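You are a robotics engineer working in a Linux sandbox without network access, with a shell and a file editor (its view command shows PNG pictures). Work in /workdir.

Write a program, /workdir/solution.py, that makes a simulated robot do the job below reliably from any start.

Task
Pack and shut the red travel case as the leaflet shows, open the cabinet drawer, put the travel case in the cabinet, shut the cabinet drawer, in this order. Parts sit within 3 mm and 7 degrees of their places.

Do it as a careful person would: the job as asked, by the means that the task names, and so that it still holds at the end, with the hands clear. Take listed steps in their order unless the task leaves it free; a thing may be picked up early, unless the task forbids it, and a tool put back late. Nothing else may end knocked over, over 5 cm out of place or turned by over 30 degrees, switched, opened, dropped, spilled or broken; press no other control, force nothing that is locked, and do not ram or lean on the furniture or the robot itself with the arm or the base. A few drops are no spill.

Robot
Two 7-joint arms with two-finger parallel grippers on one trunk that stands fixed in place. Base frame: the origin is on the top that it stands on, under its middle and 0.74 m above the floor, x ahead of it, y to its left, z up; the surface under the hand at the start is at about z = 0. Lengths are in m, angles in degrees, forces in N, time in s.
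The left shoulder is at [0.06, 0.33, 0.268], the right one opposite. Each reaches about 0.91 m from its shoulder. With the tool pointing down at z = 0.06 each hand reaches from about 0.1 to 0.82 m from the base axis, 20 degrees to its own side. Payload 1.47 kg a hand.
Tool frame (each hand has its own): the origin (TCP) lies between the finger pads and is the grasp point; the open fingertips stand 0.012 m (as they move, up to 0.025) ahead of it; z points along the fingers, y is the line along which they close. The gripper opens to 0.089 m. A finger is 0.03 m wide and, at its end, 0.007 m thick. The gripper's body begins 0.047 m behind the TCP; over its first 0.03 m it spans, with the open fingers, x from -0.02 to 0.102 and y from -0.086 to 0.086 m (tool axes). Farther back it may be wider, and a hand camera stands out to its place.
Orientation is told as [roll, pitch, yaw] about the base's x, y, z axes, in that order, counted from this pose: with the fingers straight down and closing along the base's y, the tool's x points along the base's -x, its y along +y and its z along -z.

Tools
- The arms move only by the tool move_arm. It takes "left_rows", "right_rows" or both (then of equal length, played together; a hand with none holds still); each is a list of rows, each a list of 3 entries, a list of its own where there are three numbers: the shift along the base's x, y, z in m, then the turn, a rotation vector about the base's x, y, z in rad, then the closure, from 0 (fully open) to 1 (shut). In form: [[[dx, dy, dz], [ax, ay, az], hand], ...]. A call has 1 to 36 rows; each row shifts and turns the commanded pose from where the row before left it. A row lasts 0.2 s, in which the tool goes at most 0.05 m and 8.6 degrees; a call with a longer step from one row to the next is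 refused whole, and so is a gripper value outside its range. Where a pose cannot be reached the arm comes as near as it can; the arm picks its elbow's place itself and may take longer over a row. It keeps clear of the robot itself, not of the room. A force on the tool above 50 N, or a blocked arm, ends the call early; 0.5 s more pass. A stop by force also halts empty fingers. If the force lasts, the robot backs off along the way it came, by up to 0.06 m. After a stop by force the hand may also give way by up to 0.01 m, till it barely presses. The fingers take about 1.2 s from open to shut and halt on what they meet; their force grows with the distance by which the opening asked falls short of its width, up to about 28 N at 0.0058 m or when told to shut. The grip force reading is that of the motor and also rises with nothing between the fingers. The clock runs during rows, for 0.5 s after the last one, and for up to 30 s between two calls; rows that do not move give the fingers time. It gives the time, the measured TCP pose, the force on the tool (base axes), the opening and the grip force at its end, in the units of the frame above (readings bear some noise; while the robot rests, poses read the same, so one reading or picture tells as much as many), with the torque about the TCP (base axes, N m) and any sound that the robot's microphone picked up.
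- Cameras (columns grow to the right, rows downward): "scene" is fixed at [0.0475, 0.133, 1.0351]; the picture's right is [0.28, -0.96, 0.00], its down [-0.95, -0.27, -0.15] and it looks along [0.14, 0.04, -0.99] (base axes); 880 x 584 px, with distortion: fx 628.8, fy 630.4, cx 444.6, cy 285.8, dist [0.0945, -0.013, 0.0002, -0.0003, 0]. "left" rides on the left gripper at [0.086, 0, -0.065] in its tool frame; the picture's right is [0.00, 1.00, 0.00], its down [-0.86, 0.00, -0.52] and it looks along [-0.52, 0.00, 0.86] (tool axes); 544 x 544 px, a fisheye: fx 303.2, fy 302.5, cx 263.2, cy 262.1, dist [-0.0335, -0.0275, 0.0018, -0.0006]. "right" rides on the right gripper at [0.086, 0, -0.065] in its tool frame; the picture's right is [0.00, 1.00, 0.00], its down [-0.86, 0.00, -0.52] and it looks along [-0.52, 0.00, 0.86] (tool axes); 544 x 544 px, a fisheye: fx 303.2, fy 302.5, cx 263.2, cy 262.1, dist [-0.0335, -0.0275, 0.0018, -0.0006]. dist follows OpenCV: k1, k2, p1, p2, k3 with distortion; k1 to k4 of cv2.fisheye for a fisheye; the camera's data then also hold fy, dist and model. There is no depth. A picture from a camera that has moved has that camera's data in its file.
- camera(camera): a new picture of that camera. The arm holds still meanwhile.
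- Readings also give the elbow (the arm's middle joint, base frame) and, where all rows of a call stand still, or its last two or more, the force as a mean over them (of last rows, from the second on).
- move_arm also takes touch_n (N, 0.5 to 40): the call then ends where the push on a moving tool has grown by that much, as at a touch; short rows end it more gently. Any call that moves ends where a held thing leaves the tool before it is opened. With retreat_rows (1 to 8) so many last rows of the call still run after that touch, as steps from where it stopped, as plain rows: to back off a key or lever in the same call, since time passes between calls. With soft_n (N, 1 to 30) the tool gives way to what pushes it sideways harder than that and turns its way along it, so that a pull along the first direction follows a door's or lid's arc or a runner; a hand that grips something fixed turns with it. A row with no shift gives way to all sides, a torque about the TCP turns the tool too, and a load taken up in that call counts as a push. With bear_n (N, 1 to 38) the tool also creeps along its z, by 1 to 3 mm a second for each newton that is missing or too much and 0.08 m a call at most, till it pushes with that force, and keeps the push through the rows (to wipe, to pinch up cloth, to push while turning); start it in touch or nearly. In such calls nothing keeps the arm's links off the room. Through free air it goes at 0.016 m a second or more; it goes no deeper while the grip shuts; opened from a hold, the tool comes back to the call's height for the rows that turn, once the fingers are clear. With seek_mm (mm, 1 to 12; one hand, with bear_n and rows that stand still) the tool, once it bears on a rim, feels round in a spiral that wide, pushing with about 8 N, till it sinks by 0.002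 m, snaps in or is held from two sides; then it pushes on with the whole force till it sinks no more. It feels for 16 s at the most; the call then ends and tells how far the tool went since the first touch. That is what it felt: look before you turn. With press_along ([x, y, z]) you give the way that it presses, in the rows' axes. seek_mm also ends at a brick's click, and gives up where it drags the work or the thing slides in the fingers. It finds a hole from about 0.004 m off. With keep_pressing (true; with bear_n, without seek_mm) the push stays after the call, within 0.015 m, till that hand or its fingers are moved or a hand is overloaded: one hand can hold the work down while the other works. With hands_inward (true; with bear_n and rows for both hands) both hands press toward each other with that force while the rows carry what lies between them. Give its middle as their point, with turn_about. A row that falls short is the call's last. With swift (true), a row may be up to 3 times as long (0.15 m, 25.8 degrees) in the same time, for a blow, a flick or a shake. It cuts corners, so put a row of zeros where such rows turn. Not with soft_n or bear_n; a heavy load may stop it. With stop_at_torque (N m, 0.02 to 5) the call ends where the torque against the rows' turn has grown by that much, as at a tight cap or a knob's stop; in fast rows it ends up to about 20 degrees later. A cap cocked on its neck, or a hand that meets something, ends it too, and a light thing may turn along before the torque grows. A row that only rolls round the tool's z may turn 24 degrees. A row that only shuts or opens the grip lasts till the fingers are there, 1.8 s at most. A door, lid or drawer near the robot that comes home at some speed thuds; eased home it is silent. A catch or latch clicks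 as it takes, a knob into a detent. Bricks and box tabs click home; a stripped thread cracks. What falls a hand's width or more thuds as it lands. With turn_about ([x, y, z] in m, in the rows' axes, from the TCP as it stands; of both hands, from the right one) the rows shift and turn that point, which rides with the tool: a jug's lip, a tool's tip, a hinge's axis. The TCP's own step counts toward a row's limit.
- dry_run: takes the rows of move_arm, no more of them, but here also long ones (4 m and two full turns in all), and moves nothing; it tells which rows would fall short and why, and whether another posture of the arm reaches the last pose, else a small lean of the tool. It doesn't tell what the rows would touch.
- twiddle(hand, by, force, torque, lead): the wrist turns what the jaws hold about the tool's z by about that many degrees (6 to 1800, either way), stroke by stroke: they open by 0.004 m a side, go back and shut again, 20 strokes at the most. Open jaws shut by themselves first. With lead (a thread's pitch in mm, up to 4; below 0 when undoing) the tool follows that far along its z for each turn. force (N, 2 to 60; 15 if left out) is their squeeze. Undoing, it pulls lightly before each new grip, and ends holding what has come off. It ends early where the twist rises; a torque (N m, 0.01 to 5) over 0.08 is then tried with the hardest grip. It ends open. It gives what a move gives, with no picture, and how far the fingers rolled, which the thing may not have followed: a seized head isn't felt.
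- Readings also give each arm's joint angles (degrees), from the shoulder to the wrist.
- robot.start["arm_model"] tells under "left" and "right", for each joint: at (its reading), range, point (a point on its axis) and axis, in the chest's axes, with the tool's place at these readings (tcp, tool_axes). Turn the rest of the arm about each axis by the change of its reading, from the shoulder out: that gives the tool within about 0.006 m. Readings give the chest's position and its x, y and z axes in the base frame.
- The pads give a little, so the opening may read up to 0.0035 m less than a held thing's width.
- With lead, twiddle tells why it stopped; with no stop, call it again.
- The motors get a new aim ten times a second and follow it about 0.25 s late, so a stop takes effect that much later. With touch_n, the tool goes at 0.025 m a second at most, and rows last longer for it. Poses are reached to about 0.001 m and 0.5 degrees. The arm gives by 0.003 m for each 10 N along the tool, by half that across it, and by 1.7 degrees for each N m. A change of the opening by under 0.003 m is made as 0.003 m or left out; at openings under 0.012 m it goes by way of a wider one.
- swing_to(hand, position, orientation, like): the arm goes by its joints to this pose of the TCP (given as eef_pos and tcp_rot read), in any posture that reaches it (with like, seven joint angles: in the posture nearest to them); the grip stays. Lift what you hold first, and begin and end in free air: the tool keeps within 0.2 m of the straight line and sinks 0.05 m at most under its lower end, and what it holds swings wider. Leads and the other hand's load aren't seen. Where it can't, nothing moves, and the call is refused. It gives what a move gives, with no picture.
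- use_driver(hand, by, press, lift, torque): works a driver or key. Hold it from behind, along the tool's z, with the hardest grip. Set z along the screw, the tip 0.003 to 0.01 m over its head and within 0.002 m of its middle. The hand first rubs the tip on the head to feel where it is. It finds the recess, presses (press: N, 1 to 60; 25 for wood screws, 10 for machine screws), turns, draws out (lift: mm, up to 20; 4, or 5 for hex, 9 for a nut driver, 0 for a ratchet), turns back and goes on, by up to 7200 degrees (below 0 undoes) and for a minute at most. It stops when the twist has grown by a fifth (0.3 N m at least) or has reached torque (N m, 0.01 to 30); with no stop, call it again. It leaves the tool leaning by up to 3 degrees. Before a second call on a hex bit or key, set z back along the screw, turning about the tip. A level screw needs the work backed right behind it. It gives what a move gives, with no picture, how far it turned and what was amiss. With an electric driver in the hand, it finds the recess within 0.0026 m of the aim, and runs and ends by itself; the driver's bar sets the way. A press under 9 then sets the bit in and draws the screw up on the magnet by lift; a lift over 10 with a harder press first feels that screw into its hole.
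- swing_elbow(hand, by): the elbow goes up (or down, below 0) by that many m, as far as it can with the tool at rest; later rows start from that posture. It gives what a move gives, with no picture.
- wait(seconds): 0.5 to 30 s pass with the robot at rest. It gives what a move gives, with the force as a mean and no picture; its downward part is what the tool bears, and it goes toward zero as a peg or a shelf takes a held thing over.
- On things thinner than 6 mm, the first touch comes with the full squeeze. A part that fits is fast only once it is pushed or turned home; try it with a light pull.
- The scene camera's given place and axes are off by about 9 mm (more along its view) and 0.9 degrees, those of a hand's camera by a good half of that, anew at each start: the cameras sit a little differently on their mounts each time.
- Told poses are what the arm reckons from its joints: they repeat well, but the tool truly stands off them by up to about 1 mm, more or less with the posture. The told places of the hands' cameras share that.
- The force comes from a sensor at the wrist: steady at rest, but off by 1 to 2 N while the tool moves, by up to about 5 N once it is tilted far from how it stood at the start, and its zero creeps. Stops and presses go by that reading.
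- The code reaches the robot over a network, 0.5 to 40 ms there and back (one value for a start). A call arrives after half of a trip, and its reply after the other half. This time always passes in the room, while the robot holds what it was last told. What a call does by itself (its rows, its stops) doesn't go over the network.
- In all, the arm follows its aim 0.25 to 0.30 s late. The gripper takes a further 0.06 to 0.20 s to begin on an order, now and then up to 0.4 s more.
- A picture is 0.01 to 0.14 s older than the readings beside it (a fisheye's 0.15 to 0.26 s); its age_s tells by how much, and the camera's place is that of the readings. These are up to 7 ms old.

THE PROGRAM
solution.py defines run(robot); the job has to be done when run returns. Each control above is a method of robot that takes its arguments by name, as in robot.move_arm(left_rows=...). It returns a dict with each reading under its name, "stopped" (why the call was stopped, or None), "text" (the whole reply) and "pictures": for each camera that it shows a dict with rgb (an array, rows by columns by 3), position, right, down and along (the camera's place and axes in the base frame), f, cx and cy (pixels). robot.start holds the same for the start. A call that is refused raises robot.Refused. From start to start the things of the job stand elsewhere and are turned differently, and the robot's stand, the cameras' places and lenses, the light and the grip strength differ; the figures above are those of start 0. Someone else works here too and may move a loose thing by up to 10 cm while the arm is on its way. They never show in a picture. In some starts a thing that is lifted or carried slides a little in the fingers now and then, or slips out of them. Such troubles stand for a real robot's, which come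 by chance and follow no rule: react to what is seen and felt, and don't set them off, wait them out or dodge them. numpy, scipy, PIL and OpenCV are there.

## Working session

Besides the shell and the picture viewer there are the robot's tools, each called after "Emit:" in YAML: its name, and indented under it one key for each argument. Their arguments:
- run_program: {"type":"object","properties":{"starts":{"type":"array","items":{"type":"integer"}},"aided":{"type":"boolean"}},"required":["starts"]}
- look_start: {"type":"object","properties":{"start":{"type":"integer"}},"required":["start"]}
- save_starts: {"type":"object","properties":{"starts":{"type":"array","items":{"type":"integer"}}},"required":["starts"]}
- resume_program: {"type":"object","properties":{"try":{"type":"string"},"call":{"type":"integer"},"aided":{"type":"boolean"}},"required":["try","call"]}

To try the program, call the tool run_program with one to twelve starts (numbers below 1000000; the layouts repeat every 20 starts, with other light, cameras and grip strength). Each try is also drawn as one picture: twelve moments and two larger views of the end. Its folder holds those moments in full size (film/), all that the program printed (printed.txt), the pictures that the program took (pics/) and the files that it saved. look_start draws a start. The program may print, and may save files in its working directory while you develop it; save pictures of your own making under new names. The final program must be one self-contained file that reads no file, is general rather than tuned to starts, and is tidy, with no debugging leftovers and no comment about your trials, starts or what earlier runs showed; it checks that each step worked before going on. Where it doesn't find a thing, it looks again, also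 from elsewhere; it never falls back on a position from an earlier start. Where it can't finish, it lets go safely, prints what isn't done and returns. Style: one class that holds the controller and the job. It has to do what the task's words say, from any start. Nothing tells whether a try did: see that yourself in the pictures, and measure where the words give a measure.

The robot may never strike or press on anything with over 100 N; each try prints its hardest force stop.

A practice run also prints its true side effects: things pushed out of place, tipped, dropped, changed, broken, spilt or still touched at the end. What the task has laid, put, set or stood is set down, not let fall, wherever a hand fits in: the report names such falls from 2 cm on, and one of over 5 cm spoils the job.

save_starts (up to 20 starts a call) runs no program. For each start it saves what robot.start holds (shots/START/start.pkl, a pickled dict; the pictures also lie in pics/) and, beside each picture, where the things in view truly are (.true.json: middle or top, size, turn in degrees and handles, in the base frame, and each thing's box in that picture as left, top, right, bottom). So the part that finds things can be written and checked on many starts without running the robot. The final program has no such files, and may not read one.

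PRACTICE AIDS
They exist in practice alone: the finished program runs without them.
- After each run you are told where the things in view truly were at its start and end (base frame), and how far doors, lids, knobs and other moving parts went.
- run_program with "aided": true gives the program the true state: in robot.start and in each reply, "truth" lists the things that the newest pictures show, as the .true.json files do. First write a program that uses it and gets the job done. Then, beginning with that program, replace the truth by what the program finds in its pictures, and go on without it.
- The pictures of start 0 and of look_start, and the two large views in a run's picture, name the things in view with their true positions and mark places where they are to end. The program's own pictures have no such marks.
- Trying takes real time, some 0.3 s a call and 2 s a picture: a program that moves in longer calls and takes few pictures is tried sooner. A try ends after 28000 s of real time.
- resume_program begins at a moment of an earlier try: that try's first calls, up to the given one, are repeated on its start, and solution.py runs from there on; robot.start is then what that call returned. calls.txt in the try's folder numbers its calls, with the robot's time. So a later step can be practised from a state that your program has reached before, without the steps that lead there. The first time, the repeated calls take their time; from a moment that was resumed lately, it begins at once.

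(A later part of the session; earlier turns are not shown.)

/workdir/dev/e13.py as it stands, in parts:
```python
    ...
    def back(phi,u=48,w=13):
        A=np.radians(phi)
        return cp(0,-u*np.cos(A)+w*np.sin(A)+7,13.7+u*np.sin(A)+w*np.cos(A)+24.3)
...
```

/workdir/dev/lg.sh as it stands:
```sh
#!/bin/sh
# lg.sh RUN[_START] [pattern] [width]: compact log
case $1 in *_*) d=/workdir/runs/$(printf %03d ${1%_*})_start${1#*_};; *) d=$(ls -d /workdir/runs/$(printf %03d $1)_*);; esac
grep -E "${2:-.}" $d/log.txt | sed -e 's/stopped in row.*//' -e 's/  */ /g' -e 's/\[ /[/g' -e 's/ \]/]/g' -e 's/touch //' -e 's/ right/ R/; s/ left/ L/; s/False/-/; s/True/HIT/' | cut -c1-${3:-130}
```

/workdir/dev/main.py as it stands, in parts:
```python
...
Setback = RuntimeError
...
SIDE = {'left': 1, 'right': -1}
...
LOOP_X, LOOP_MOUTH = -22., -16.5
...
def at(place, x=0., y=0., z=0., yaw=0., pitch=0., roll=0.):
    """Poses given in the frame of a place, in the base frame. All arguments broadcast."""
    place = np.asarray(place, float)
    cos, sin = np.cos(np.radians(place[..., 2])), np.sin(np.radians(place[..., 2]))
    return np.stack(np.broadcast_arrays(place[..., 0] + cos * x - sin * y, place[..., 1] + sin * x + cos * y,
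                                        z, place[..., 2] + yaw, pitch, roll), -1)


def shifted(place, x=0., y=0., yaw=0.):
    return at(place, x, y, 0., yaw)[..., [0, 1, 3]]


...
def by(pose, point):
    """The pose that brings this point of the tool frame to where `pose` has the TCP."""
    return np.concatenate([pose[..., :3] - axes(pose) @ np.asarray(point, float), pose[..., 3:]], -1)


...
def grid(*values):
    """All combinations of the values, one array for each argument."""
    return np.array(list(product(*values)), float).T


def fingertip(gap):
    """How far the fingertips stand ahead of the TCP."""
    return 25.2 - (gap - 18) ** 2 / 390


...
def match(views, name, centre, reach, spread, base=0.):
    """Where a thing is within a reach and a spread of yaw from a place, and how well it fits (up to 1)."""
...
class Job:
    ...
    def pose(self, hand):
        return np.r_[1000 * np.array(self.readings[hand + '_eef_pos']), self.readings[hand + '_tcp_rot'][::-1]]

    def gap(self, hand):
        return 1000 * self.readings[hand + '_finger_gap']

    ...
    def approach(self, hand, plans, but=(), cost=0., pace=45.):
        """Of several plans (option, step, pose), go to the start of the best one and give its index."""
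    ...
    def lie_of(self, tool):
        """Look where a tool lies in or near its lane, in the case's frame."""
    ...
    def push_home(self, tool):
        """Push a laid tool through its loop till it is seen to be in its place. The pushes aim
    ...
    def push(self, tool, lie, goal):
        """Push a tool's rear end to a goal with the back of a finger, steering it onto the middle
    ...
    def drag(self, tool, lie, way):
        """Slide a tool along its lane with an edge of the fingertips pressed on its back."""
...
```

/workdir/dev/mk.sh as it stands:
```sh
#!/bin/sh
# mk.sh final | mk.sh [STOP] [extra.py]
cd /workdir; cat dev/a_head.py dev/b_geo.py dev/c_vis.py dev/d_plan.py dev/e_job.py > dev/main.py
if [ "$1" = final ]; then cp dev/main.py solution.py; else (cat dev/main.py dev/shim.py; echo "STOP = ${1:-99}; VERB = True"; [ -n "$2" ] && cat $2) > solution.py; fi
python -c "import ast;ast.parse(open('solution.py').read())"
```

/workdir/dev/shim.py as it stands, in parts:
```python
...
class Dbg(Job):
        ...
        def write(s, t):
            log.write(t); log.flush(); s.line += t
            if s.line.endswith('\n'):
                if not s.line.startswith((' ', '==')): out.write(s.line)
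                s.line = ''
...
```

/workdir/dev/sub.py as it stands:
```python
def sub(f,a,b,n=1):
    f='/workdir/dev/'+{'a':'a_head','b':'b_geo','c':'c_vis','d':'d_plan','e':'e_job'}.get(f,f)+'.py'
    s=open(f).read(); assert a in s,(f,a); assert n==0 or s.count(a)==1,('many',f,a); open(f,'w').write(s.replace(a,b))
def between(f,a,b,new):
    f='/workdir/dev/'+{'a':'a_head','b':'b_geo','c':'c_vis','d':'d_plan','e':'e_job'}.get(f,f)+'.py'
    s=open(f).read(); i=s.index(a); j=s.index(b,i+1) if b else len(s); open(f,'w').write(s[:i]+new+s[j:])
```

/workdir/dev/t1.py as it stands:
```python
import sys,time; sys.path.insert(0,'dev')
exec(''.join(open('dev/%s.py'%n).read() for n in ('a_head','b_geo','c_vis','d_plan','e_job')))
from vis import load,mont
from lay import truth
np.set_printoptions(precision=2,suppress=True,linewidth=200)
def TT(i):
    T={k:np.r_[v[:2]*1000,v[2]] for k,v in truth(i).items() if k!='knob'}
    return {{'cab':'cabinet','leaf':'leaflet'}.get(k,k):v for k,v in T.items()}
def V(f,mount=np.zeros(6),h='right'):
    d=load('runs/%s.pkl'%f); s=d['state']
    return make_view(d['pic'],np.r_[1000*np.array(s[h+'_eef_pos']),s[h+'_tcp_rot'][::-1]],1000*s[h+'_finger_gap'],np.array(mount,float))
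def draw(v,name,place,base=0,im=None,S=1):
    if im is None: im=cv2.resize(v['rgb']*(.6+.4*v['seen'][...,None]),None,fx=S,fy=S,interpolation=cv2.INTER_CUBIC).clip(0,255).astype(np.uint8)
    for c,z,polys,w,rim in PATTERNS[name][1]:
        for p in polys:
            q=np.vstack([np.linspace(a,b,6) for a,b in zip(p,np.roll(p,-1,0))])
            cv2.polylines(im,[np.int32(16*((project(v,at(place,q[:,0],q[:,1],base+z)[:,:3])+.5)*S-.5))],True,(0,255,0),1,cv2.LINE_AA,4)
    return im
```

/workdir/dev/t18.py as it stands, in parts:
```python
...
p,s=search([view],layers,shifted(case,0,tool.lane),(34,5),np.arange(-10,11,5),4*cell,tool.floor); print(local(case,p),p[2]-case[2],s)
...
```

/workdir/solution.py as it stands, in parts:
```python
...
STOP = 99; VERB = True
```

```bash
cd /workdir && dev/lg.sh 80_79 "." 150 | sed -n '/== 7/,/does not go/p' | grep -v "match case\|fit case\|MOVED" | head -50; cat dev/sh.py
```

```text
== 7 pack the nail file call 237 t=368 real 283
 pic 33 R [260.2 -184.6 89.7 -125.5 -0.2 0.2] j [21 -33 18 170 14 42 -28] t=376
 match nail file [285.9 -149.4 -125.5] d [-2.4 0.4 0.] 0.67
 match nail file [283.1 -153.3 54.5] d [-2.4 -0.4 0.] 0.64
 TRUE nail file [286. -152. 20.] -125.0 tilt 0
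 unlike 0.000
 R - [268.6 -172.2 46.2 -125.5 -0.2 0.1] off [-1.1 -0. -0.9] F [0. 0. 0.] gap 22.7 
 R HIT [269.3 -172. 43.1 -125.5 -0.1 0.2] off [-0.4 0.2 5.] F [0.4 -0.3 0.3] gap 22.7 
 closed R [261.9 -182.8 41.8 -125.5 -0.1 -0.3] gap 9.2 grip 28.0 F [-0.3 0.2 -0.1] j [20 -19 20 172 15 27 -28]
 pic 34 R [186.5 -25.6 64. -99.1 -0.1 -0.2] j [33 -9 35 156 10 31 -21] t=388
 match nail file [190.6 17.7 -99.1] d [-2.4 -2.8 0.] 0.60
 tip_in_hand nail file [83.4 -2.8 23.8]
 R HIT [234.1 -31. 40.5 -95.4 -7.8 0.] off [-0.6 0.3 0.5] F [0.1 -0.6 0.3] gap 9.2 
 R - [240.6 -11.6 33.9 -93.6 -2.4 -0.1] off [0.4 -0.3 0.2] F [-0.2 -0.2 0.1] gap 9.2 
 pic 35 R [234.4 -22.3 71.6 -93.4 18. -0.2] j [40 -10 23 162 46 15 -66] t=403
 match nail file [240.2 26. -94.1] d [10.4 4.3 5.] 0.74
 true lie [10.1 15.8 5.]
 lie_of nail file [10.4 16.6 5.]
 closed R [246.4 -24.8 46.6 -9. 0.2 -0.2] gap 0.0 grip 21.3 F [0. -0.2 0.] j [37 0 21 151 0 28 -112]
 L HIT [237.8 119.5 32.2 -98.8 -25. 0.2] off [-0.5 0.6 5.1] F [0.3 2.1 1.1] gap 58.0 
 pic 36 R [246.4 -24.8 46.6 -9. 0.2 -0.2] j [37 0 21 151 0 28 -112] t=420
 R - [246. -24.1 31.2 -9. 0. 0.1] off [-0. -0.3 -0.2] F [0.3 -0.3 0.2] gap 0.0 
 R - [242.8 10.2 31.4 -9. 0. 0.1] off [0.2 -1.1 0.] F [0.1 -0.1 -0.4] gap 0.0 
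 pic 37 R [292.7 12.4 71. -28.9 17.7 0.3] j [30 8 18 136 22 41 -119] t=441
 match nail file [241.9 57.5 -91.] d [-21.3 0.3 8.] 0.63
 true lie [-20.7 12. 8.]
 lie_of nail file [-21.3 12.6 8.]
 L HIT [239. 117.9 32.5 -98.8 -25.2 -0.1] off [0.2 -0.5 5.4] F [0.2 1.5 0.2] gap 58.0 
 pic 38 R [250.7 4.3 46.8 -9.1 -0.2 0.2] j [37 4 22 146 -4 28 -107] t=456
 R - [250.2 3.8 31.3 -9.1 -0.2 0.1] off [0.3 -0. -0.1] F [0. -0.3 -0.1] gap 0.0 
 R - [242.3 10. 31.3 -9.1 -0.3 0.1] off [-0.1 -0.4 -0.1] F [1.6 -1. 0.1] gap 0.0 
 pic 39 R [292.3 11. 71.1 -28.7 18.1 0.] j [29 8 19 136 22 41 -120] t=474
 match nail file [241.8 57.2 -91.4] d [-21.6 -0.1 8.] 0.64
 true lie [-21.7 11.8 8.]
 lie_of nail file [-21.6 12.2 8.]
 L HIT [239.5 117.8 32. -99.5 -24.8 0.1] off [0.1 0. 4.9] F [0.3 1.6 -0.1] gap 58.0 
 pic 40 R [249.1 3.5 46.4 -9.7 0.2 0.] j [36 4 23 146 -3 28 -107] t=488
 R - [249.4 3.4 31. -9.2 0.2 0.] off [0. 0.1 -0.4] F [-0.2 -0.2 -0.2] gap 0.0 
 R - [243.1 8.6 31.2 -9.1 0.1 0.] off [0.6 -0.6 -0.2] F [0. -0.2 -0.2] gap 0.0 
 pic 41 R [293.1 9.6 71.5 -29. 17.9 -0.1] j [28 8 19 136 22 41 -119] t=506
 match nail file [242. 56.4 -91.3] d [-21.2 -0.1 8.] 0.62
 true lie [-20.7 12. 8.]
 lie_of nail file [-21.2 12.2 8.]
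 L HIT [240.3 117. 32.3 -99.4 -25. 0.] off [0.7 -0.3 5.2] F [0. 1.7 -0.4] gap 58.0 
 pic 42 R [249.8 2.8 46. -9.3 0. -0.2] j [36 4 23 146 -4 29 -107] t=522
 R - [249. 3.6 31.1 -9.2 0. -0.2] off [-0.2 0.6 -0.3] F [-0.2 -0.3 0.2] gap 0.0 
 R - [242.4 9.8 31.5 -9.3 -0.1 -0.1] off [0.2 0.4 0.1] F [1.6 0.4 -0.2] gap 0.0 
 pic 43 R [292.6 10.4 71.1 -29.3 18. 0.2] j [28 8 20 137 22 41 -120] t=541
 match nail file [241.9 56.7 -92.3] d [-22. 0.1 7.5] 0.64
 true lie [-22.4 11.4 8.]
# sh.py RUNDIR n n n ... [S=scale] [C=cols] [crop=x0,y0,x1,y1]: pictures of a run with their matches -> v/a.png
exec(open('/workdir/dev/t1.py').read())
import pickle,glob,os
def LV(run,n):
    p,jpg,pose,gap,mount,things,T=pickle.load(open('%s/v%03d.pkl'%(run,n),'rb')); p['rgb']=cv2.imdecode(jpg,1)
    v=make_view(p,pose,gap,mount); v['things']=things; v['T']=T; v['pose']=pose; v['gap']=gap; return v
def RUN(a): a=str(a).split('_'); return glob.glob('/workdir/runs/%03d_start%s'%(int(a[0]),a[1] if len(a)>1 else '*'))[0]
if __name__=='__main__':
    run=RUN(sys.argv[1]); o=dict(a.split('=') for a in sys.argv[2:] if '=' in a); S=float(o.get('S',.8))
    marks=[eval(l) for l in open(run+'/marks.txt')] if os.path.exists(run+'/marks.txt') and 'raw' not in o else []
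    ns=[int(a) for a in sys.argv[2:] if '=' not in a]; ims=[]
    for n in ns:
        v=LV(run,n); im=cv2.resize(v['rgb'],None,fx=S,fy=S,interpolation=cv2.INTER_CUBIC)
        for m in marks:
            if m[0]==n: draw(v,m[1],np.array(m[2]),m[3],im,S)
        if 'crop' in o: x0,y0,x1,y1=[int(S*int(k)) for k in o['crop'].split(',')]; im=im[y0:y1,x0:x1]
        ims.append(im)
    mont(ims,int(o.get('C',min(4,len(ims)))),'/workdir/v/a.png',labels=ns)
```

```bash
cd /workdir && python dev/sh.py 80_73 48 49 51 52 S=1.6 C=2 crop=100,100,460,440 raw=1 && cp v/a.png v/b.png && python dev/sh.py 80_79 34 35 37 38 S=1.6 C=2 crop=100,100,460,440 raw=1
```

```text
(no output)
```

View /workdir/v/b.png

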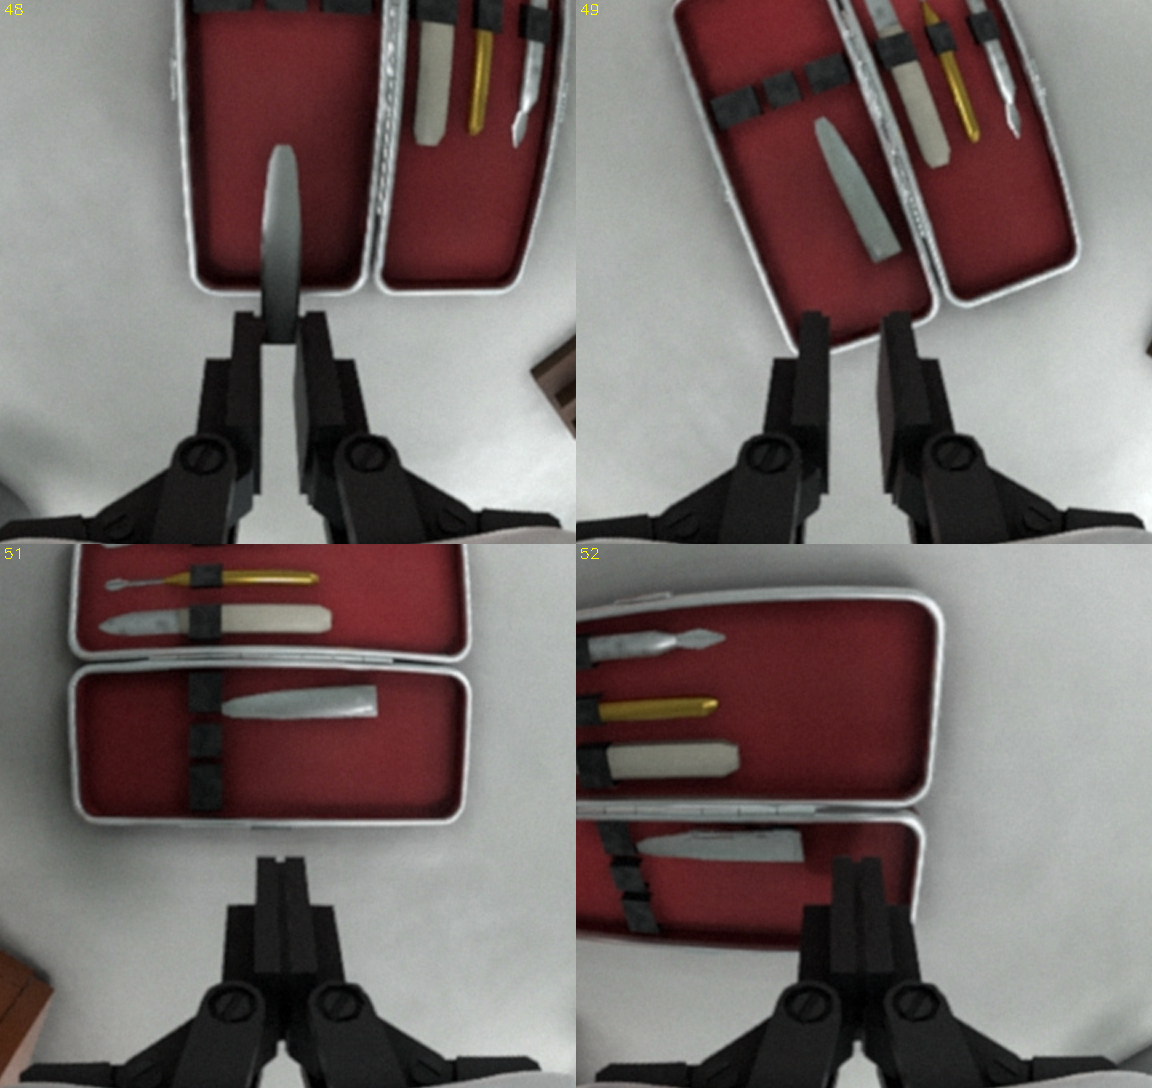

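View /workdir/v/a.png

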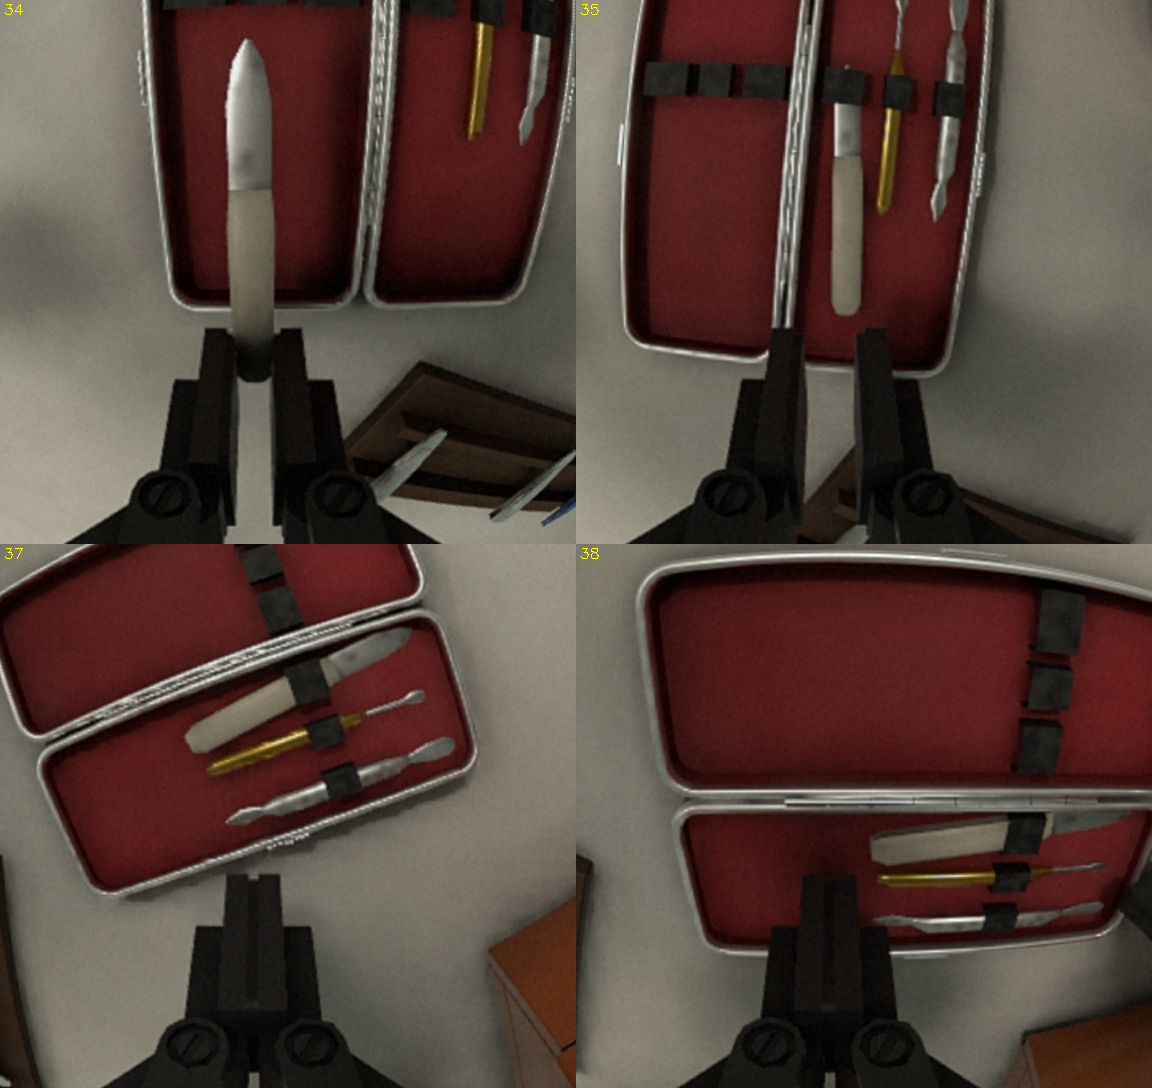

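```bash
cd /workdir && cat dev/rs.py dev/sub.py; grep -n "camera" runs/080_start79/calls.txt | sed -n 33,39p | cut -c1-100; grep -n "camera" runs/080_start73/calls.txt | sed -n 47,52p | cut -c1-100; cut -c1-20 runs/080_start79/states.txt | tr '\n' ' '
```

```text
# rs.py RUN STEP [STOP] [nth]: build solution.py to resume RUN at the start of STEP; prints try name and call
import sys,glob,os
a=sys.argv[1].split('_'); run=glob.glob('/workdir/runs/%03d_start%s'%(int(a[0]),a[1] if len(a)>1 else '*'))[0]
st=[eval(l) for l in open(run+'/states.txt')]; st=[s for s in st if s[1]==int(sys.argv[2])][int(sys.argv[4]) if len(sys.argv)>4 else 0]
open('/tmp/res.py','w').write('RESUME = %r\n'%(st,)+(open('/workdir/dev/extra.py').read() if os.path.exists('/workdir/dev/extra.py') else ''))
os.system('/workdir/dev/mk.sh %s /tmp/res.py'%(sys.argv[3] if len(sys.argv)>3 else 99)); print(os.path.basename(run),st[0])
def sub(f,a,b,n=1):
    f='/workdir/dev/'+{'a':'a_head','b':'b_geo','c':'c_vis','d':'d_plan','e':'e_job'}.get(f,f)+'.py'
    s=open(f).read(); assert a in s,(f,a); assert n==0 or s.count(a)==1,('many',f,a); open(f,'w').write(s.replace(a,b))
def between(f,a,b,new):
    f='/workdir/dev/'+{'a':'a_head','b':'b_geo','c':'c_vis','d':'d_plan','e':'e_job'}.get(f,f)+'.py'
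    s=open(f).read(); i=s.index(a); j=s.index(b,i+1) if b else len(s); open(f,'w').write(s[:i]+new+s[j:])
242:242 375.9 s camera
252:252 388.3 s camera
262:262 402.8 s camera
272:272 419.5 s camera
285:285 440.8 s camera
295:295 455.7 s camera
307:307 474.4 s camera
395:395 581.7 s camera
405:405 594.9 s camera
415:415 606.7 s camera
426:426 623.2 s camera
439:439 642.2 s camera
449:449 655.9 s camera
(0, 0, b'\x80\x04\x9 (8, 1, b'\x80\x04\x9 (42, 2, b'\x80\x04\x (89, 3, b'\x80\x04\x (98, 4, b'\x80\x04\x (135, 5, b'\x80\x04\ (187, 6, b'\x80\x04\ (237, 7, b'\x80\x04\ (445, 7, b'\x80\x04\ (473, 8, b'\x80\x04\ (589, 9, b'\x80\x04\ (664, 10, b'\x80\x04 (761, 11, b'\x80\x04 (785, 12, b'\x80\x04 (852, 13, b'\x80\x04 (860, 14, b'\x80\x04 (896, 15, b'\x80\x04 (919, 16, b'\x80\x04 (950, 17, b'\x80\x04 
```

```bash
cd /workdir && python - <<'E'
import glob,re,collections,numpy as np
# first lies after lay, and the numbers of looks needed
C=collections.defaultdict(list); F=collections.defaultdict(list); S=collections.defaultdict(list)
for r in (67,73,74,80):
  for d in sorted(glob.glob('runs/%03d_start*'%r)):
    step=None; seq=collections.defaultdict(list)
    for l in open(d+'/log.txt'):
        if l.startswith('=='): step=l
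        m=re.match(r'  lie_of (.*) \[(.*)\]',l)
        if m and 'pack the' in step: seq[m[1]].append(np.array(m[2].split(),float))
    for k,v in seq.items():
        C[k].append(len(v)); F[k].append(v[0]); 
        if len(v)>1: S[k].append(v[1])
np.set_printoptions(precision=1,suppress=True,linewidth=200)
for k in C:
    f=np.array(F[k]); s=np.array(S[k])
    print(k,sorted(collections.Counter(C[k]).items())); print('   first',f.mean(0),f.std(0),f.min(0),f.max(0)); print('   second',s.mean(0),s.std(0),s.min(0),s.max(0))
E
```

```text
cuticle pusher [(2, 20), (3, 21), (4, 3)]
   first [ 8.7 41.8 -5.6] [2.8 0.7 0.8] [ 5.2 40.  -7.5] [16.  43.3 -4.5]
   second [-18.7  46.   -1.4] [5.4 0.6 1.9] [-23.6  43.1  -6.5] [ 0.4 46.5  1. ]
ear pick [(2, 23), (3, 3), (4, 17), (5, 1)]
   first [ 2.7 28.1 -0.5] [2.2 0.7 0.9] [-0.4 26.  -4. ] [11.2 29.2  0.5]
   second [-19.8  28.3  -0.4] [4.1 0.3 1. ] [-22.8  27.6  -5. ] [ 4.4 29.2  0.5]
nail file [(2, 18), (3, 14), (4, 5), (5, 5), (6, 1), (10, 1)]
   first [10.2 15.6  5.1] [3.4 0.5 0.4] [ 5.6 14.3  3.5] [21.2 16.6  6. ]
   second [-11.7  13.8   2.5] [11.9  0.8  1.7] [-24.   12.6   0. ] [ 7.6 16.   8. ]
fingernail clipper [(2, 21), (3, 4), (4, 15), (5, 3), (9, 1)]
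   first [  8.1 -12.5   0.1] [3.7 1.2 1.2] [  5.6 -16.7  -2. ] [ 25.2 -11.1   7. ]
   second [-19.  -12.4   0.1] [7.  0.8 0.8] [-22.8 -15.4  -1. ] [ 15.6 -11.5   5. ]
toenail clipper [(2, 19), (3, 8), (4, 14), (5, 2), (7, 1)]
   first [ 12.3 -44.7   0.9] [1.6 0.8 1.1] [ 10.  -48.9  -1. ] [ 18.  -43.7   5. ]
   second [-19.5 -45.2   0.4] [5.  0.4 0.5] [-22.4 -45.7   0. ] [ 12.4 -43.7   1.5]
tweezers [(3, 21), (4, 8), (5, 13), (6, 2)]
   first [ 14.  -28.4   0.4] [1.7 0.5 0.5] [ 11.6 -29.6  -0.5] [ 21.6 -26.8   1.5]
   second [  2.9 -28.5   0.1] [1.9 0.5 0.3] [ -0.4 -29.2   0. ] [ 10.  -26.4   1.5]
```

```bash
cd /workdir && python - <<'E'
exec(open('dev/sub.py').read())
between('e','    def push_home(self, tool):','    @contextmanager','''    def push_home(self, tool):
        """Push a laid tool through its loop till it is seen to be in its place. The pushes aim
        a little short, since a tool is hard to bring back."""
        goal, before = LOOP_X + tool.heel[0], np.inf
        for count in range(10):
            lie = self.lie_of(tool)
            left, skewed = lie[0] - LOOP_X, abs(lie[2]) > 5.5
            if left < 1.1 + .15 * count and np.hypot(left, lie[1] - tool.lane) < 2.2 + .04 * count and not skewed:
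                return
            if abs(left) < 6 and (count and left < 0 or abs(before - left) < 2):
                goal -= left - .7
            before = left
            (tip_x, tip_y, _), (heel_x, heel_y, _) = shifted(lie, np.array([-tool.length / 2, tool.heel[0]]))
            if tip_x > LOOP_MOUTH - 2 and abs(tip_y - tool.lane) > 3:
                self.drag(tool, lie, 2 if heel_x < 50 else 0, tool.lane - tip_y)
            elif left < 3 * skewed or heel_x > 58:
                self.drag(tool, lie, 1.5 + 3 * skewed - left if left < 3 else -15, tool.lane - heel_y)
            else:
                self.push(tool, lie, goal)
        raise Setback(f'the {tool.name} does not go into its place')

''')
between('e','    def drag(self, tool, lie, way):','        plan = plans[self.approach(\'right\', plans, [\'case\'], (abs','''    def drag(self, tool, lie, way, aside):
        """Slide a tool along its lane and across it, with an edge of the fingertips pressed on its back."""
        x, y, _ = shifted(lie, min(tool.heel[0] - 5, 55 - lie[0]))
        path = np.array([x, y, tool.floor + tool.height + self.level]) + [[0, 0, 15], [0, 0, 0], [way, aside, 0]]
        turn, lean = grid((0, 20, -20, 35, -35), (25, 15))[..., None]
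        plans = by(at(self.things['case'], *path.T, 180 + turn, -lean), [14, 0, fingertip(0)])
''')
E
cat > dev/rs2.py <<'E'
# rs2.py RUN_START STEP nth CALL STOP: resume at CALL with the state saved at the nth start of STEP
import sys,glob,os
a=sys.argv[1].split('_'); run=glob.glob('/workdir/runs/%03d_start%s'%(int(a[0]),a[1]))[0]
st=[eval(l) for l in open(run+'/states.txt')]; st=[s for s in st if s[1]==int(sys.argv[2])][int(sys.argv[3])]
st=(int(sys.argv[4]),)+st[1:]
open('/tmp/res.py','w').write('RESUME = %r\n'%(st,)+'''
_r=Dbg.steps
def steps(self):
    self.aim={h:self.pose(h) for h in SIDE}; self.opening={h:round(self.gap(h)) for h in SIDE}; return _r(self)
Dbg.steps=steps
'''+(open('/workdir/dev/extra.py').read() if os.path.exists('/workdir/dev/extra.py') else ''))
os.system('/workdir/dev/mk.sh %s /tmp/res.py'%sys.argv[5]); print(os.path.basename(run),st[0])
E
sed -n 280,286p runs/080_start79/calls.txt; python dev/rs2.py 80_79 7 1 284 8
```

```text
280 436.6 s move_arm
281 436.7 s dry_run
282 438.9 s move_arm
283 439.6 s move_arm
284 440.8 s wait
285 440.8 s camera
286 441.2 s dry_run
080_start79 284
```

Emit:
resume_program:
  try: "080_start79"
  call: 284
  aided: true

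```text
start 79: the program ran to its end; ended at 521 s after 52 calls; force stops 0; side effects: none; picture: runs/081_start79/film.png
truly, at the start (base frame, m): travel case middle [0.27, -0.119, 0.007], turned -21.0 degrees; knurled cuticle pusher middle [0.213, -0.263, 0.02], turned -86.0 degrees; brass ear pick middle [0.309, -0.256, 0.02], turned -86.0 degrees; pocket nail file middle [0.245, -0.261, 0.02], turned -86.0 degrees; fingernail clipper middle [0.181, -0.266, 0.021], turned -86.0 degrees; slant tweezers middle [0.341, -0.254, 0.021], turned -86.0 degrees; toenail clipper middle [0.277, -0.259, 0.022], turned -86.0 degrees; cabinet drawer middle [0.436, 0.198, 0.034], slid to 0.0 (shut 0.0, open 0.135); one drawer cabinet middle [0.465, 0.197, 0.046], turned -93.0 degrees; manicure leaflet middle [0.54, -0.189, 0.133], turned -78.0 degrees; tool rest middle [0.261, -0.26, 0.009], turned -86.0 degrees; knurled cuticle pusher elastic middle [0.276, -0.042, 0.009], slid to -0.0 (shut 0.0, open 0.004); travel case lid middle [0.29, -0.065, 0.004], turned to 180.0 degrees (shut 0.0, open 180.0); brass ear pick elastic middle [0.27, -0.057, 0.009], slid to -0.0 (shut 0.0, open 0.004); pocket nail file elastic middle [0.264, -0.072, 0.009], slid to -0.0 (shut 0.0, open 0.004); fingernail clipper elastic middle [0.255, -0.095, 0.007], slid to -0.0 (shut 0.0, open 0.004)
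truly, at the end (base frame, m): travel case middle [0.2, 0.043, 0.007], turned -99.0 degrees; knurled cuticle pusher middle [0.278, 0.053, 0.009], turned -100.0 degrees; brass ear pick middle [0.259, 0.054, 0.009], turned -99.0 degrees; pocket nail file middle [0.243, 0.058, 0.009], turned -98.0 degrees; fingernail clipper middle [0.234, -0.116, 0.021], turned -125.0 degrees; slant tweezers middle [0.365, -0.208, 0.021], turned -126.0 degrees; toenail clipper middle [0.313, -0.171, 0.022], turned -126.0 degrees; cabinet drawer middle [0.436, 0.198, 0.034], slid to 0.0 (shut 0.0, open 0.135); cabinet top [0.443, 0.198, 0.023], turned -93.0 degrees; toenail clipper elastic middle [0.188, 0.067, 0.008], slid to -0.0 (shut 0.0, open 0.004); slant tweezers elastic middle [0.204, 0.065, 0.007], slid to -0.0 (shut 0.0, open 0.004); fingernail clipper elastic middle [0.22, 0.062, 0.007], slid to -0.0 (shut 0.0, open 0.004); pocket nail file elastic middle [0.244, 0.058, 0.009], slid to 0.0003 (shut 0.0, open 0.004); brass ear pick elastic middle [0.261, 0.055, 0.009], slid to 0.0003 (shut 0.0, open 0.004); travel case lid middle [0.257, 0.034, 0.004], turned to 180.0 degrees (shut 0.0, open 180.0); knurled cuticle pusher elastic middle [0.277, 0.053, 0.009], slid to 0.0003 (shut 0.0, open 0.004)
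truly, parts that move: cabinet drawer slides from 0 (shut) to 135 (open) mm: 0 at the start, 0 to 0 on the way, 0 at the end; knurled cuticle pusher elastic slides from 0 (shut) to 4 (open) mm: -0 at the start, -0 to 0.3 on the way, 0.3 at the end; travel case lid turns from 0 (shut) to 180 (open) degrees: 180 at the start, 178.3 to 181 on the way, 180 at the end; brass ear pick elastic slides from 0 (shut) to 4 (open) mm: -0 at the start, -0 to 0.3 on the way, 0.3 at the end; pocket nail file elastic slides from 0 (shut) to 4 (open) mm: -0 at the start, -0 to 0.3 on the way, 0.3 at the end; fingernail clipper elastic slides from 0 (shut) to 4 (open) mm: -0 at the start, -0 to -0 on the way, -0 at the end; toenail clipper elastic slides from 0 (shut) to 4 (open) mm: -0 at the start, -0 to -0 on the way, -0 at the end; slant tweezers elastic slides from 0 (shut) to 4 (open) mm: -0 at the start, -0 to -0 on the way, -0 at the end
Done.
```

```bash
cd /workdir && dev/lg.sh 81 "lie|drag|HIT|^[a-z]" 120; python dev/rs2.py 80_73 8 1 438 9
```

```text
 true lie [-20.7 12. 8.]
 lie_of nail file [-21.3 12.6 8.]
 drag None
 true lie [-18.6 11.3 2.]
 lie_of nail file [-18.8 11.5 2.]
 true lie [-21.5 10.8 1.]
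 lie_of nail file [-22. 11.5 1.5]
080_start73 438
```

Emit:
resume_program:
  try: "080_start73"
  call: 438
  aided: true

```text
start 73: the program ran to its end; ended at 820 s after 118 calls; force stops 0; side effects: none; picture: runs/082_start73/film.png
truly, at the start (base frame, m): travel case middle [0.217, -0.016, 0.007], turned 0.0 degrees; knurled cuticle pusher middle [0.36, -0.211, 0.02], turned -95.0 degrees; brass ear pick middle [0.456, -0.22, 0.02], turned -95.0 degrees; pocket nail file middle [0.392, -0.214, 0.02], turned -95.0 degrees; fingernail clipper middle [0.328, -0.208, 0.021], turned -95.0 degrees; slant tweezers middle [0.488, -0.222, 0.021], turned -95.0 degrees; toenail clipper middle [0.424, -0.217, 0.022], turned -95.0 degrees; cabinet drawer middle [0.388, 0.283, 0.034], slid to 0.0 (shut 0.0, open 0.135); one drawer cabinet middle [0.416, 0.288, 0.046], turned -80.0 degrees; tool rest middle [0.408, -0.215, 0.009], turned -95.0 degrees; manicure leaflet middle [0.643, -0.111, 0.133], turned -95.0 degrees; travel case lid middle [0.217, 0.042, 0.004], turned to 180.0 degrees (shut 0.0, open 180.0); knurled cuticle pusher elastic middle [0.195, 0.058, 0.009], slid to -0.0 (shut 0.0, open 0.004); brass ear pick elastic middle [0.195, 0.042, 0.009], slid to -0.0 (shut 0.0, open 0.004); pocket nail file elastic middle [0.195, 0.025, 0.009], slid to -0.0 (shut 0.0, open 0.004); fingernail clipper elastic middle [0.195, 0.001, 0.007], slid to -0.0 (shut 0.0, open 0.004)
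truly, at the end (base frame, m): travel case middle [0.344, 0.003, 0.007], turned -139.0 degrees; knurled cuticle pusher middle [0.409, -0.039, 0.009], turned -140.0 degrees; brass ear pick middle [0.398, -0.026, 0.009], turned -139.0 degrees; pocket nail file middle [0.387, -0.015, 0.009], turned -139.0 degrees; fingernail clipper middle [0.37, 0.005, 0.008], turned -139.0 degrees; slant tweezers middle [0.488, -0.222, 0.021], turned -95.0 degrees; toenail clipper middle [0.424, -0.216, 0.022], turned -95.0 degrees; cabinet drawer middle [0.388, 0.283, 0.034], slid to 0.0 (shut 0.0, open 0.135); travel case lid middle [0.382, -0.04, 0.004], turned to 180.0 degrees (shut 0.0, open 180.0); knurled cuticle pusher elastic middle [0.409, -0.039, 0.009], slid to 0.0003 (shut 0.0, open 0.004); brass ear pick elastic middle [0.399, -0.026, 0.009], slid to 0.0003 (shut 0.0, open 0.004); pocket nail file elastic middle [0.388, -0.014, 0.009], slid to 0.0003 (shut 0.0, open 0.004); fingernail clipper elastic middle [0.372, 0.005, 0.008], slid to 0.0003 (shut 0.0, open 0.004); slant tweezers elastic middle [0.361, 0.017, 0.007], slid to -0.0 (shut 0.0, open 0.004); toenail clipper elastic middle [0.35, 0.029, 0.008], slid to -0.0 (shut 0.0, open 0.004); tool rest middle [0.408, -0.215, 0.009], turned -95.0 degrees
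truly, parts that move: cabinet drawer slides from 0 (shut) to 135 (open) mm: 0 at the start, 0 to 0 on the way, 0 at the end; travel case lid turns from 0 (shut) to 180 (open) degrees: 180 at the start, 179.8 to 181 on the way, 180 at the end; knurled cuticle pusher elastic slides from 0 (shut) to 4 (open) mm: -0 at the start, -0 to 0.3 on the way, 0.3 at the end; brass ear pick elastic slides from 0 (shut) to 4 (open) mm: -0 at the start, -0 to 0.3 on the way, 0.3 at the end; pocket nail file elastic slides from 0 (shut) to 4 (open) mm: -0 at the start, -0 to 0.3 on the way, 0.3 at the end; fingernail clipper elastic slides from 0 (shut) to 4 (open) mm: -0 at the start, -0 to 0.4 on the way, 0.3 at the end; toenail clipper elastic slides from 0 (shut) to 4 (open) mm: -0 at the start, -0 to -0 on the way, -0 at the end; slant tweezers elastic slides from 0 (shut) to 4 (open) mm: -0 at the start, -0 to -0 on the way, -0 at the end
Done.
```

```bash
cd /workdir && dev/lg.sh 82 "lie|drag|HIT|^[a-z]" 120
```

```text
 true lie [9.3 -16.2 4.]
 lie_of fingernail clipper [9.2 -15.5 5.]
 drag None
 true lie [9.6 -15.2 2.]
 lie_of fingernail clipper [9.2 -14.3 1.5]
 true lie [-20.2 -14.4 0.]
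 lie_of fingernail clipper [-20.4 -13.1 0.]
 true lie [-20.2 -14.4 0.]
 lie_of fingernail clipper [-20.4 -13.1 0.]
 true lie [-20.2 -14.4 0.]
 lie_of fingernail clipper [-20. -13.1 0.]
 true lie [-20.9 -13.8 0.]
 lie_of fingernail clipper [-20.8 -12.7 0.]
```

```bash
cd /workdir && dev/lg.sh 80_86 "." 150 | grep -B14 -A8 "missed the case" | grep -v "match case\|fit case"; echo; dev/lg.sh 80_88 "^==|^[a-z]|MOVED|FAILED|make_room|drag|find|retrieve" 200 | head -60
```

```text
 tip_in_hand nail file [80.2 -0.8 23.9]
 R - [316.2 -190.9 41. -136.1 -7.4 0.] off [-0.5 0.5 0.9] F [-0.4 0.2 0.] gap 9.3 
 R - [333.1 -179.6 35. -134.7 -2.5 0.3] off [-0.6 0.2 1.] F [-0.3 0. 0.5] gap 9.3 
 MOVED filep [46 -16 -32] 5
 pic 34 R [339. -199.5 70.8 -114.3 18. 0.2] j [18 -18 6 169 42 20 -80] t=387
 match nail file [356.8 -153. -134.8] d [7.6 3.7 6.] 0.70
 true lie [6.7 15.5 6.]
 lie_of nail file [7.6 16. 6.]
 closed R [326.8 -194.5 46.5 -50.6 0.2 0.2] gap 0.0 grip 20.9 F [-0.2 0.3 -0.3] j [16 -10 11 163 5 26 -106]
 L - [416.3 -84.5 29.2 -140.6 -24.9 -0.1] off [1.1 0.2 2.1] F [-0.2 -0.2 2.5] gap 57.9 
pack the nail file: the L hand missed the case
== 7 pack the nail file call 274 t=408 real 312
 pic 35 R [385. -200.3 71.6 -70.7 17.7 -0.2] j [16 -3 -2 150 28 38 -118] t=419
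 match nail file [356.8 -153.3 -134.8] d [7.2 3.7 6.] 0.70
 true lie [6.7 15.5 6.]
 lie_of nail file [7.2 16. 6.]
 closed R [326.8 -194.9 46.6 -50.9 0. -0.2] gap 0.0 grip 23.0 F [-0.5 0.4 -0.4] j [18 -9 9 163 3 26 -104]

== 0 find the things call 0 t=0 real 0
== 1 calibrate the R hand's camera call 8 t=18 real 63
== 2 make room to work call 40 t=64 real 116
 FAILED R [332.2 -26.5 46.3 -74.6 0.3 0.3] to [266.8 36.2 49. -130. 0. 0.] j [82 9 -33 142 10 30 -65] []
make room to work: the R arm stopped: 
== 2 make room to work call 58 t=90 real 136
 MOVED caset [-54 88 0] -56
 MOVED pushk [39 55 0] -20; pickb [37 22 0] -20; filep [39 44 0] -20; clipf [40 66 0] -20; twees [37 11 0] -20; clipt [38 33 0] -20; restt [39 39 0] -20
== 3 feel the height of the case call 107 t=166 real 185
== 4 calibrate the L hand's camera call 114 t=179 real 190
== 5 pack the cuticle pusher call 152 t=230 real 218
 MOVED pushk [-48 175 21] -27
 MOVED pushk [71 -21 -32] -4
 MOVED pushk [22 18 0] 5
== 6 pack the ear pick call 207 t=313 real 263
 MOVED pickb [-140 201 23] -27
 MOVED pickb [64 -14 -34] 0
 MOVED pickb [14 16 0] 1
== 7 pack the nail file call 298 t=445 real 335
 MOVED filep [-76 187 22] -26
 MOVED filep [49 -9 -33] 4
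 MOVED filep [15 20 0] -3
== 8 pack the fingernail clipper call 391 t=578 real 410
 MOVED clipf [-18 166 13] -27
 MOVED caset [10 8 0] -1; pushk [9 6 0] -1; pickb [9 5 0] -1; filep [10 6 0] -1; clipf [31 15 -26] -3
 MOVED clipf [29 27 0] 1
== 9 pack the toenail clipper call 506 t=738 real 501
 MOVED clipt [-101 199 18] -29
 MOVED clipt [3 29 -31] 1
 MOVED clipt [20 24 0] 0
== 10 pack the tweezers call 666 t=976 real 636
 MOVED twees [-172 205 21] -29
 MOVED twees [26 27 -34] -1
 MOVED twees [5 5 0] 0
 MOVED twees [15 17 -1] 0
 MOVED twees [3 3 -1] 0
== 11 check the packing call 781 t=1142 real 720
== 12 shut the case call 806 t=1159 real 732
 MOVED caset [2 -34 0] 118; pushk [-68 79 0] 118; pickb [-60 50 0] 117; filep [-52 25 0] 117; clipf [-39 -18 0] 117; twees [-34 -45 0] 118; clipt [-25 -73 0] 118
 make_room_for_lid L
 MOVED pushk [-22 -88 9] 0; pickb [-13 -53 9] 1; filep [-6 -24 9] 1
== 13 clear the drawer's way call 879 t=1297 real 803
== 14 open the drawer call 884 t=1304 real 808
 MOVED drawc [-133 26 0] 0
== 15 put the case in the drawer call 901 t=1336 real 823
 MOVED caset [5 356 23] -88; pushk [16 393 23] -88; pickb [29 371 23] -88; filep [40 353 23] -88; clipf [40 353 23] -89; twees [30 373 23] -88; clipt [16 392 23] -88
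== 16 shut the drawer call 928 t=1381 real 858
 MOVED caset [132 -27 0] 0; pushk [132 -28 0] 0; pickb [132 -27 0] 0; filep [132 -27 0] 0; clipf [132 -28 0] 1; twees [132 -28 0] 0; clipt [132 -27 0] 0; drawc [132 -27 0] 0
== 17 tidy up call 949 t=1423 real 879
 MOVED restt [-40 -40 0] 20
```

```bash
cd /workdir && for d in runs/0[5-8]*_start*; do [ -f $d/log.txt ] && awk -v d=$d '/^== /{s=$2} /MOVED/{ if (s==0||s==1||s==3||s==4||s==11) print d, s, $0}' $d/log.txt; done | cut -c1-220 | head -20; echo; for d in runs/0{67,73,74,80}_start*; do grep -H -E "^[a-z]" $d/log.txt | cut -c6-150; done
```

```text
runs/055_start14 4     MOVED caset [-4 -1  0] 0
runs/055_start14 11     MOVED pushk [-89  18   9] 0; pickb [-53  10   9] 1; filep [-25   5   9] -2
runs/055_start16 11     MOVED caset [18 -3  0] -15; pushk [  6 -19   0] -16; pickb [ 10 -17   0] -15; filep [ 14 -14   0] -15; clipf [ 18 -10   0] -16; twees [22 -7  0] -15; clipt [25 -5  0] -16
runs/055_start16 11     MOVED pushk [-44  76   9] 2; pickb [-28  48   9] -1; filep [-12  21   9] -3
runs/055_start18 11     MOVED caset [42 40  0] -27; pushk [17 13  0] -26; pickb [23 19  0] -27; filep [29 22  0] -26; clipf [40 27  0] -27; twees [47 31  0] -27; clipt [53 35  0] -27
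runs/055_start18 11     MOVED pushk [-24  87   9] 1; pickb [-14  54   9] 1; filep [-7 24  9] -1
runs/066_start12 4     MOVED caset [-3  1  0] 1
runs/066_start12 11     MOVED pushk [-62  69   9] 5; pickb [-38  43   9] -1; filep [-18  21   9] -1
runs/066_start15 11     MOVED caset [ 0 -4  0] 1; pushk [-60  66   9] 2; pickb [-37  40   9] 2; filep [-17  17   9] -4; clipf [-1 -3  0] 0; clipt [ 0 -3  0] 1
runs/066_start17 4     MOVED caset [-3 -1  0] 2
runs/066_start19 11     MOVED caset [39 22  0] -64; pushk [  2 -51   0] -64; pickb [ 14 -37   0] -63; filep [ 25 -25   0] -64; clipf [43 -6  0] -63; twees [57  6  0] -63; clipt [67 19  0] -64
runs/066_start19 11     MOVED pushk [-25  88   9] 2; pickb [-16  54   9] 0; filep [-8 25  9] -2
runs/067_start17 11     MOVED caset [ 3 -1  0] 2; pushk [-63  66   9] 1; pickb [-38  40   9] 11; filep [-16  19   9] -1; clipf [3 1 0] 2
runs/067_start21 11     MOVED pushk [-60  68   9] 3; pickb [-37  40   9] 1; filep [-18  18   9] -1; clipf [-1 -3  0] 1; twees [-1 -3  0] 1
runs/067_start24 11     MOVED caset [  6 -19   0] 45; pushk [-31  28   0] 45; pickb [-26  15   0] 45; filep [-20   5   0] 44; clipf [-14 -14   0] 44; twees [ -9 -25   0] 44; clipt [ -5 -37   0] 45
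runs/067_start24 11     MOVED caset [1 3 0] 1; pushk [-65 -63   9] 3; pickb [-39 -37   9] 1; filep [-18 -16   9] -2; clipf [1 3 0] 1; twees [1 3 0] 1; clipt [2 3 0] 1
runs/067_start25 11     MOVED caset [ 3 -1  0] 1; pushk [-58  69   9] 1; pickb [-35  43   9] 1; filep [-14  20   9] 1; clipf [3 0 0] 1; twees [3 0 0] 1; clipt [ 3 -1  0] 1
runs/067_start27 11     MOVED caset [ 40 -13   0] 138; pushk [-97  41   0] 138; pickb [-70  24   0] 138; filep [-49   4   0] 138; clipf [-11 -26   0] 139; twees [ 14 -44   0] 138; clipt [ 37 -63   0] 139
runs/067_start27 11     MOVED caset [0 3 0] 1; pushk [ 47 -78   9] 7; pickb [ 29 -48   9] 1; filep [ 13 -21   9] -3; twees [1 3 0] 2; clipt [1 3 0] 1
runs/067_start29 11     MOVED caset [ -3 -42   0] 109; pushk [-103   37    0] 109; pickb [-86  13   0] 109; filep [-71  -6   0] 109; clipf [-48 -40   0] 109; twees [-30 -62   0] 109; clipt [-15 -85   0] 109

067_start21/log.txt:pack the ear pick: the right arm stopped: stopped in row 7 (right hand): the held thing left the tool; the commanded pose is 
067_start24/log.txt:pack the tweezers: the right arm stopped: out of reach
073_start40/log.txt:shut the case: the right arm stopped: out of reach
073_start50/log.txt:pack the cuticle pusher: the right arm stopped: stopped in row 6 (right hand): the held thing left the tool; the commanded po
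073_start50/log.txt:pack the cuticle pusher: the grip missed the cuticle pusher
073_start50/log.txt:pack the cuticle pusher: the right arm stopped: stopped in row 16 (right hand): the held thing left the tool; the commanded p
074_start60/log.txt:pack the cuticle pusher: the right arm stopped: stopped in row 1 (right hand): the held thing left the tool; the commanded po
074_start60/log.txt:pack the toenail clipper: the right arm stopped: stopped in row 7 (right hand): the held thing left the tool; the commanded p
074_start60/log.txt:pack the toenail clipper: the left hand missed the tool
074_start60/log.txt:shut the case: the right arm stopped: out of reach
074_start60/log.txt:open the drawer: the drawer is not to be seen
074_start60/log.txt:open the drawer: the drawer is not to be seen
074_start60/log.txt:open the drawer: the drawer is not to be seen
074_start63/log.txt:shut the case: the right arm stopped: out of reach
074_start65/log.txt:shut the case: the right arm stopped: out of reach
074_start66/log.txt:calibrate the right hand's camera: the right arm stopped: stopped in row 9 (right hand): the force on the tool passed its lim
074_start68/log.txt:shut the case: the left arm stopped: out of reach
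074_start68/log.txt:shut the case: the left arm finds no way there
074_start68/log.txt:shut the case: the left arm finds no way there
074_start68/log.txt:shut the case: the left arm finds no way there
074_start68/log.txt:shut the case: the left arm finds no way there
074_start68/log.txt:shut the case: the left arm finds no way there
080_start73/log.txt:pack the fingernail clipper: the fingernail clipper does not go into its place
080_start75/log.txt:pack the tweezers: the right arm stopped: stopped in row 15 (right hand): the held thing left the tool; the commanded pose is
080_start79/log.txt:pack the nail file: the nail file does not go into its place
080_start86/log.txt:pack the nail file: the left hand missed the case
080_start88/log.txt:make room to work: the right arm stopped: stopped in row 1 (right hand): the held thing left the tool; the commanded pose is 
```

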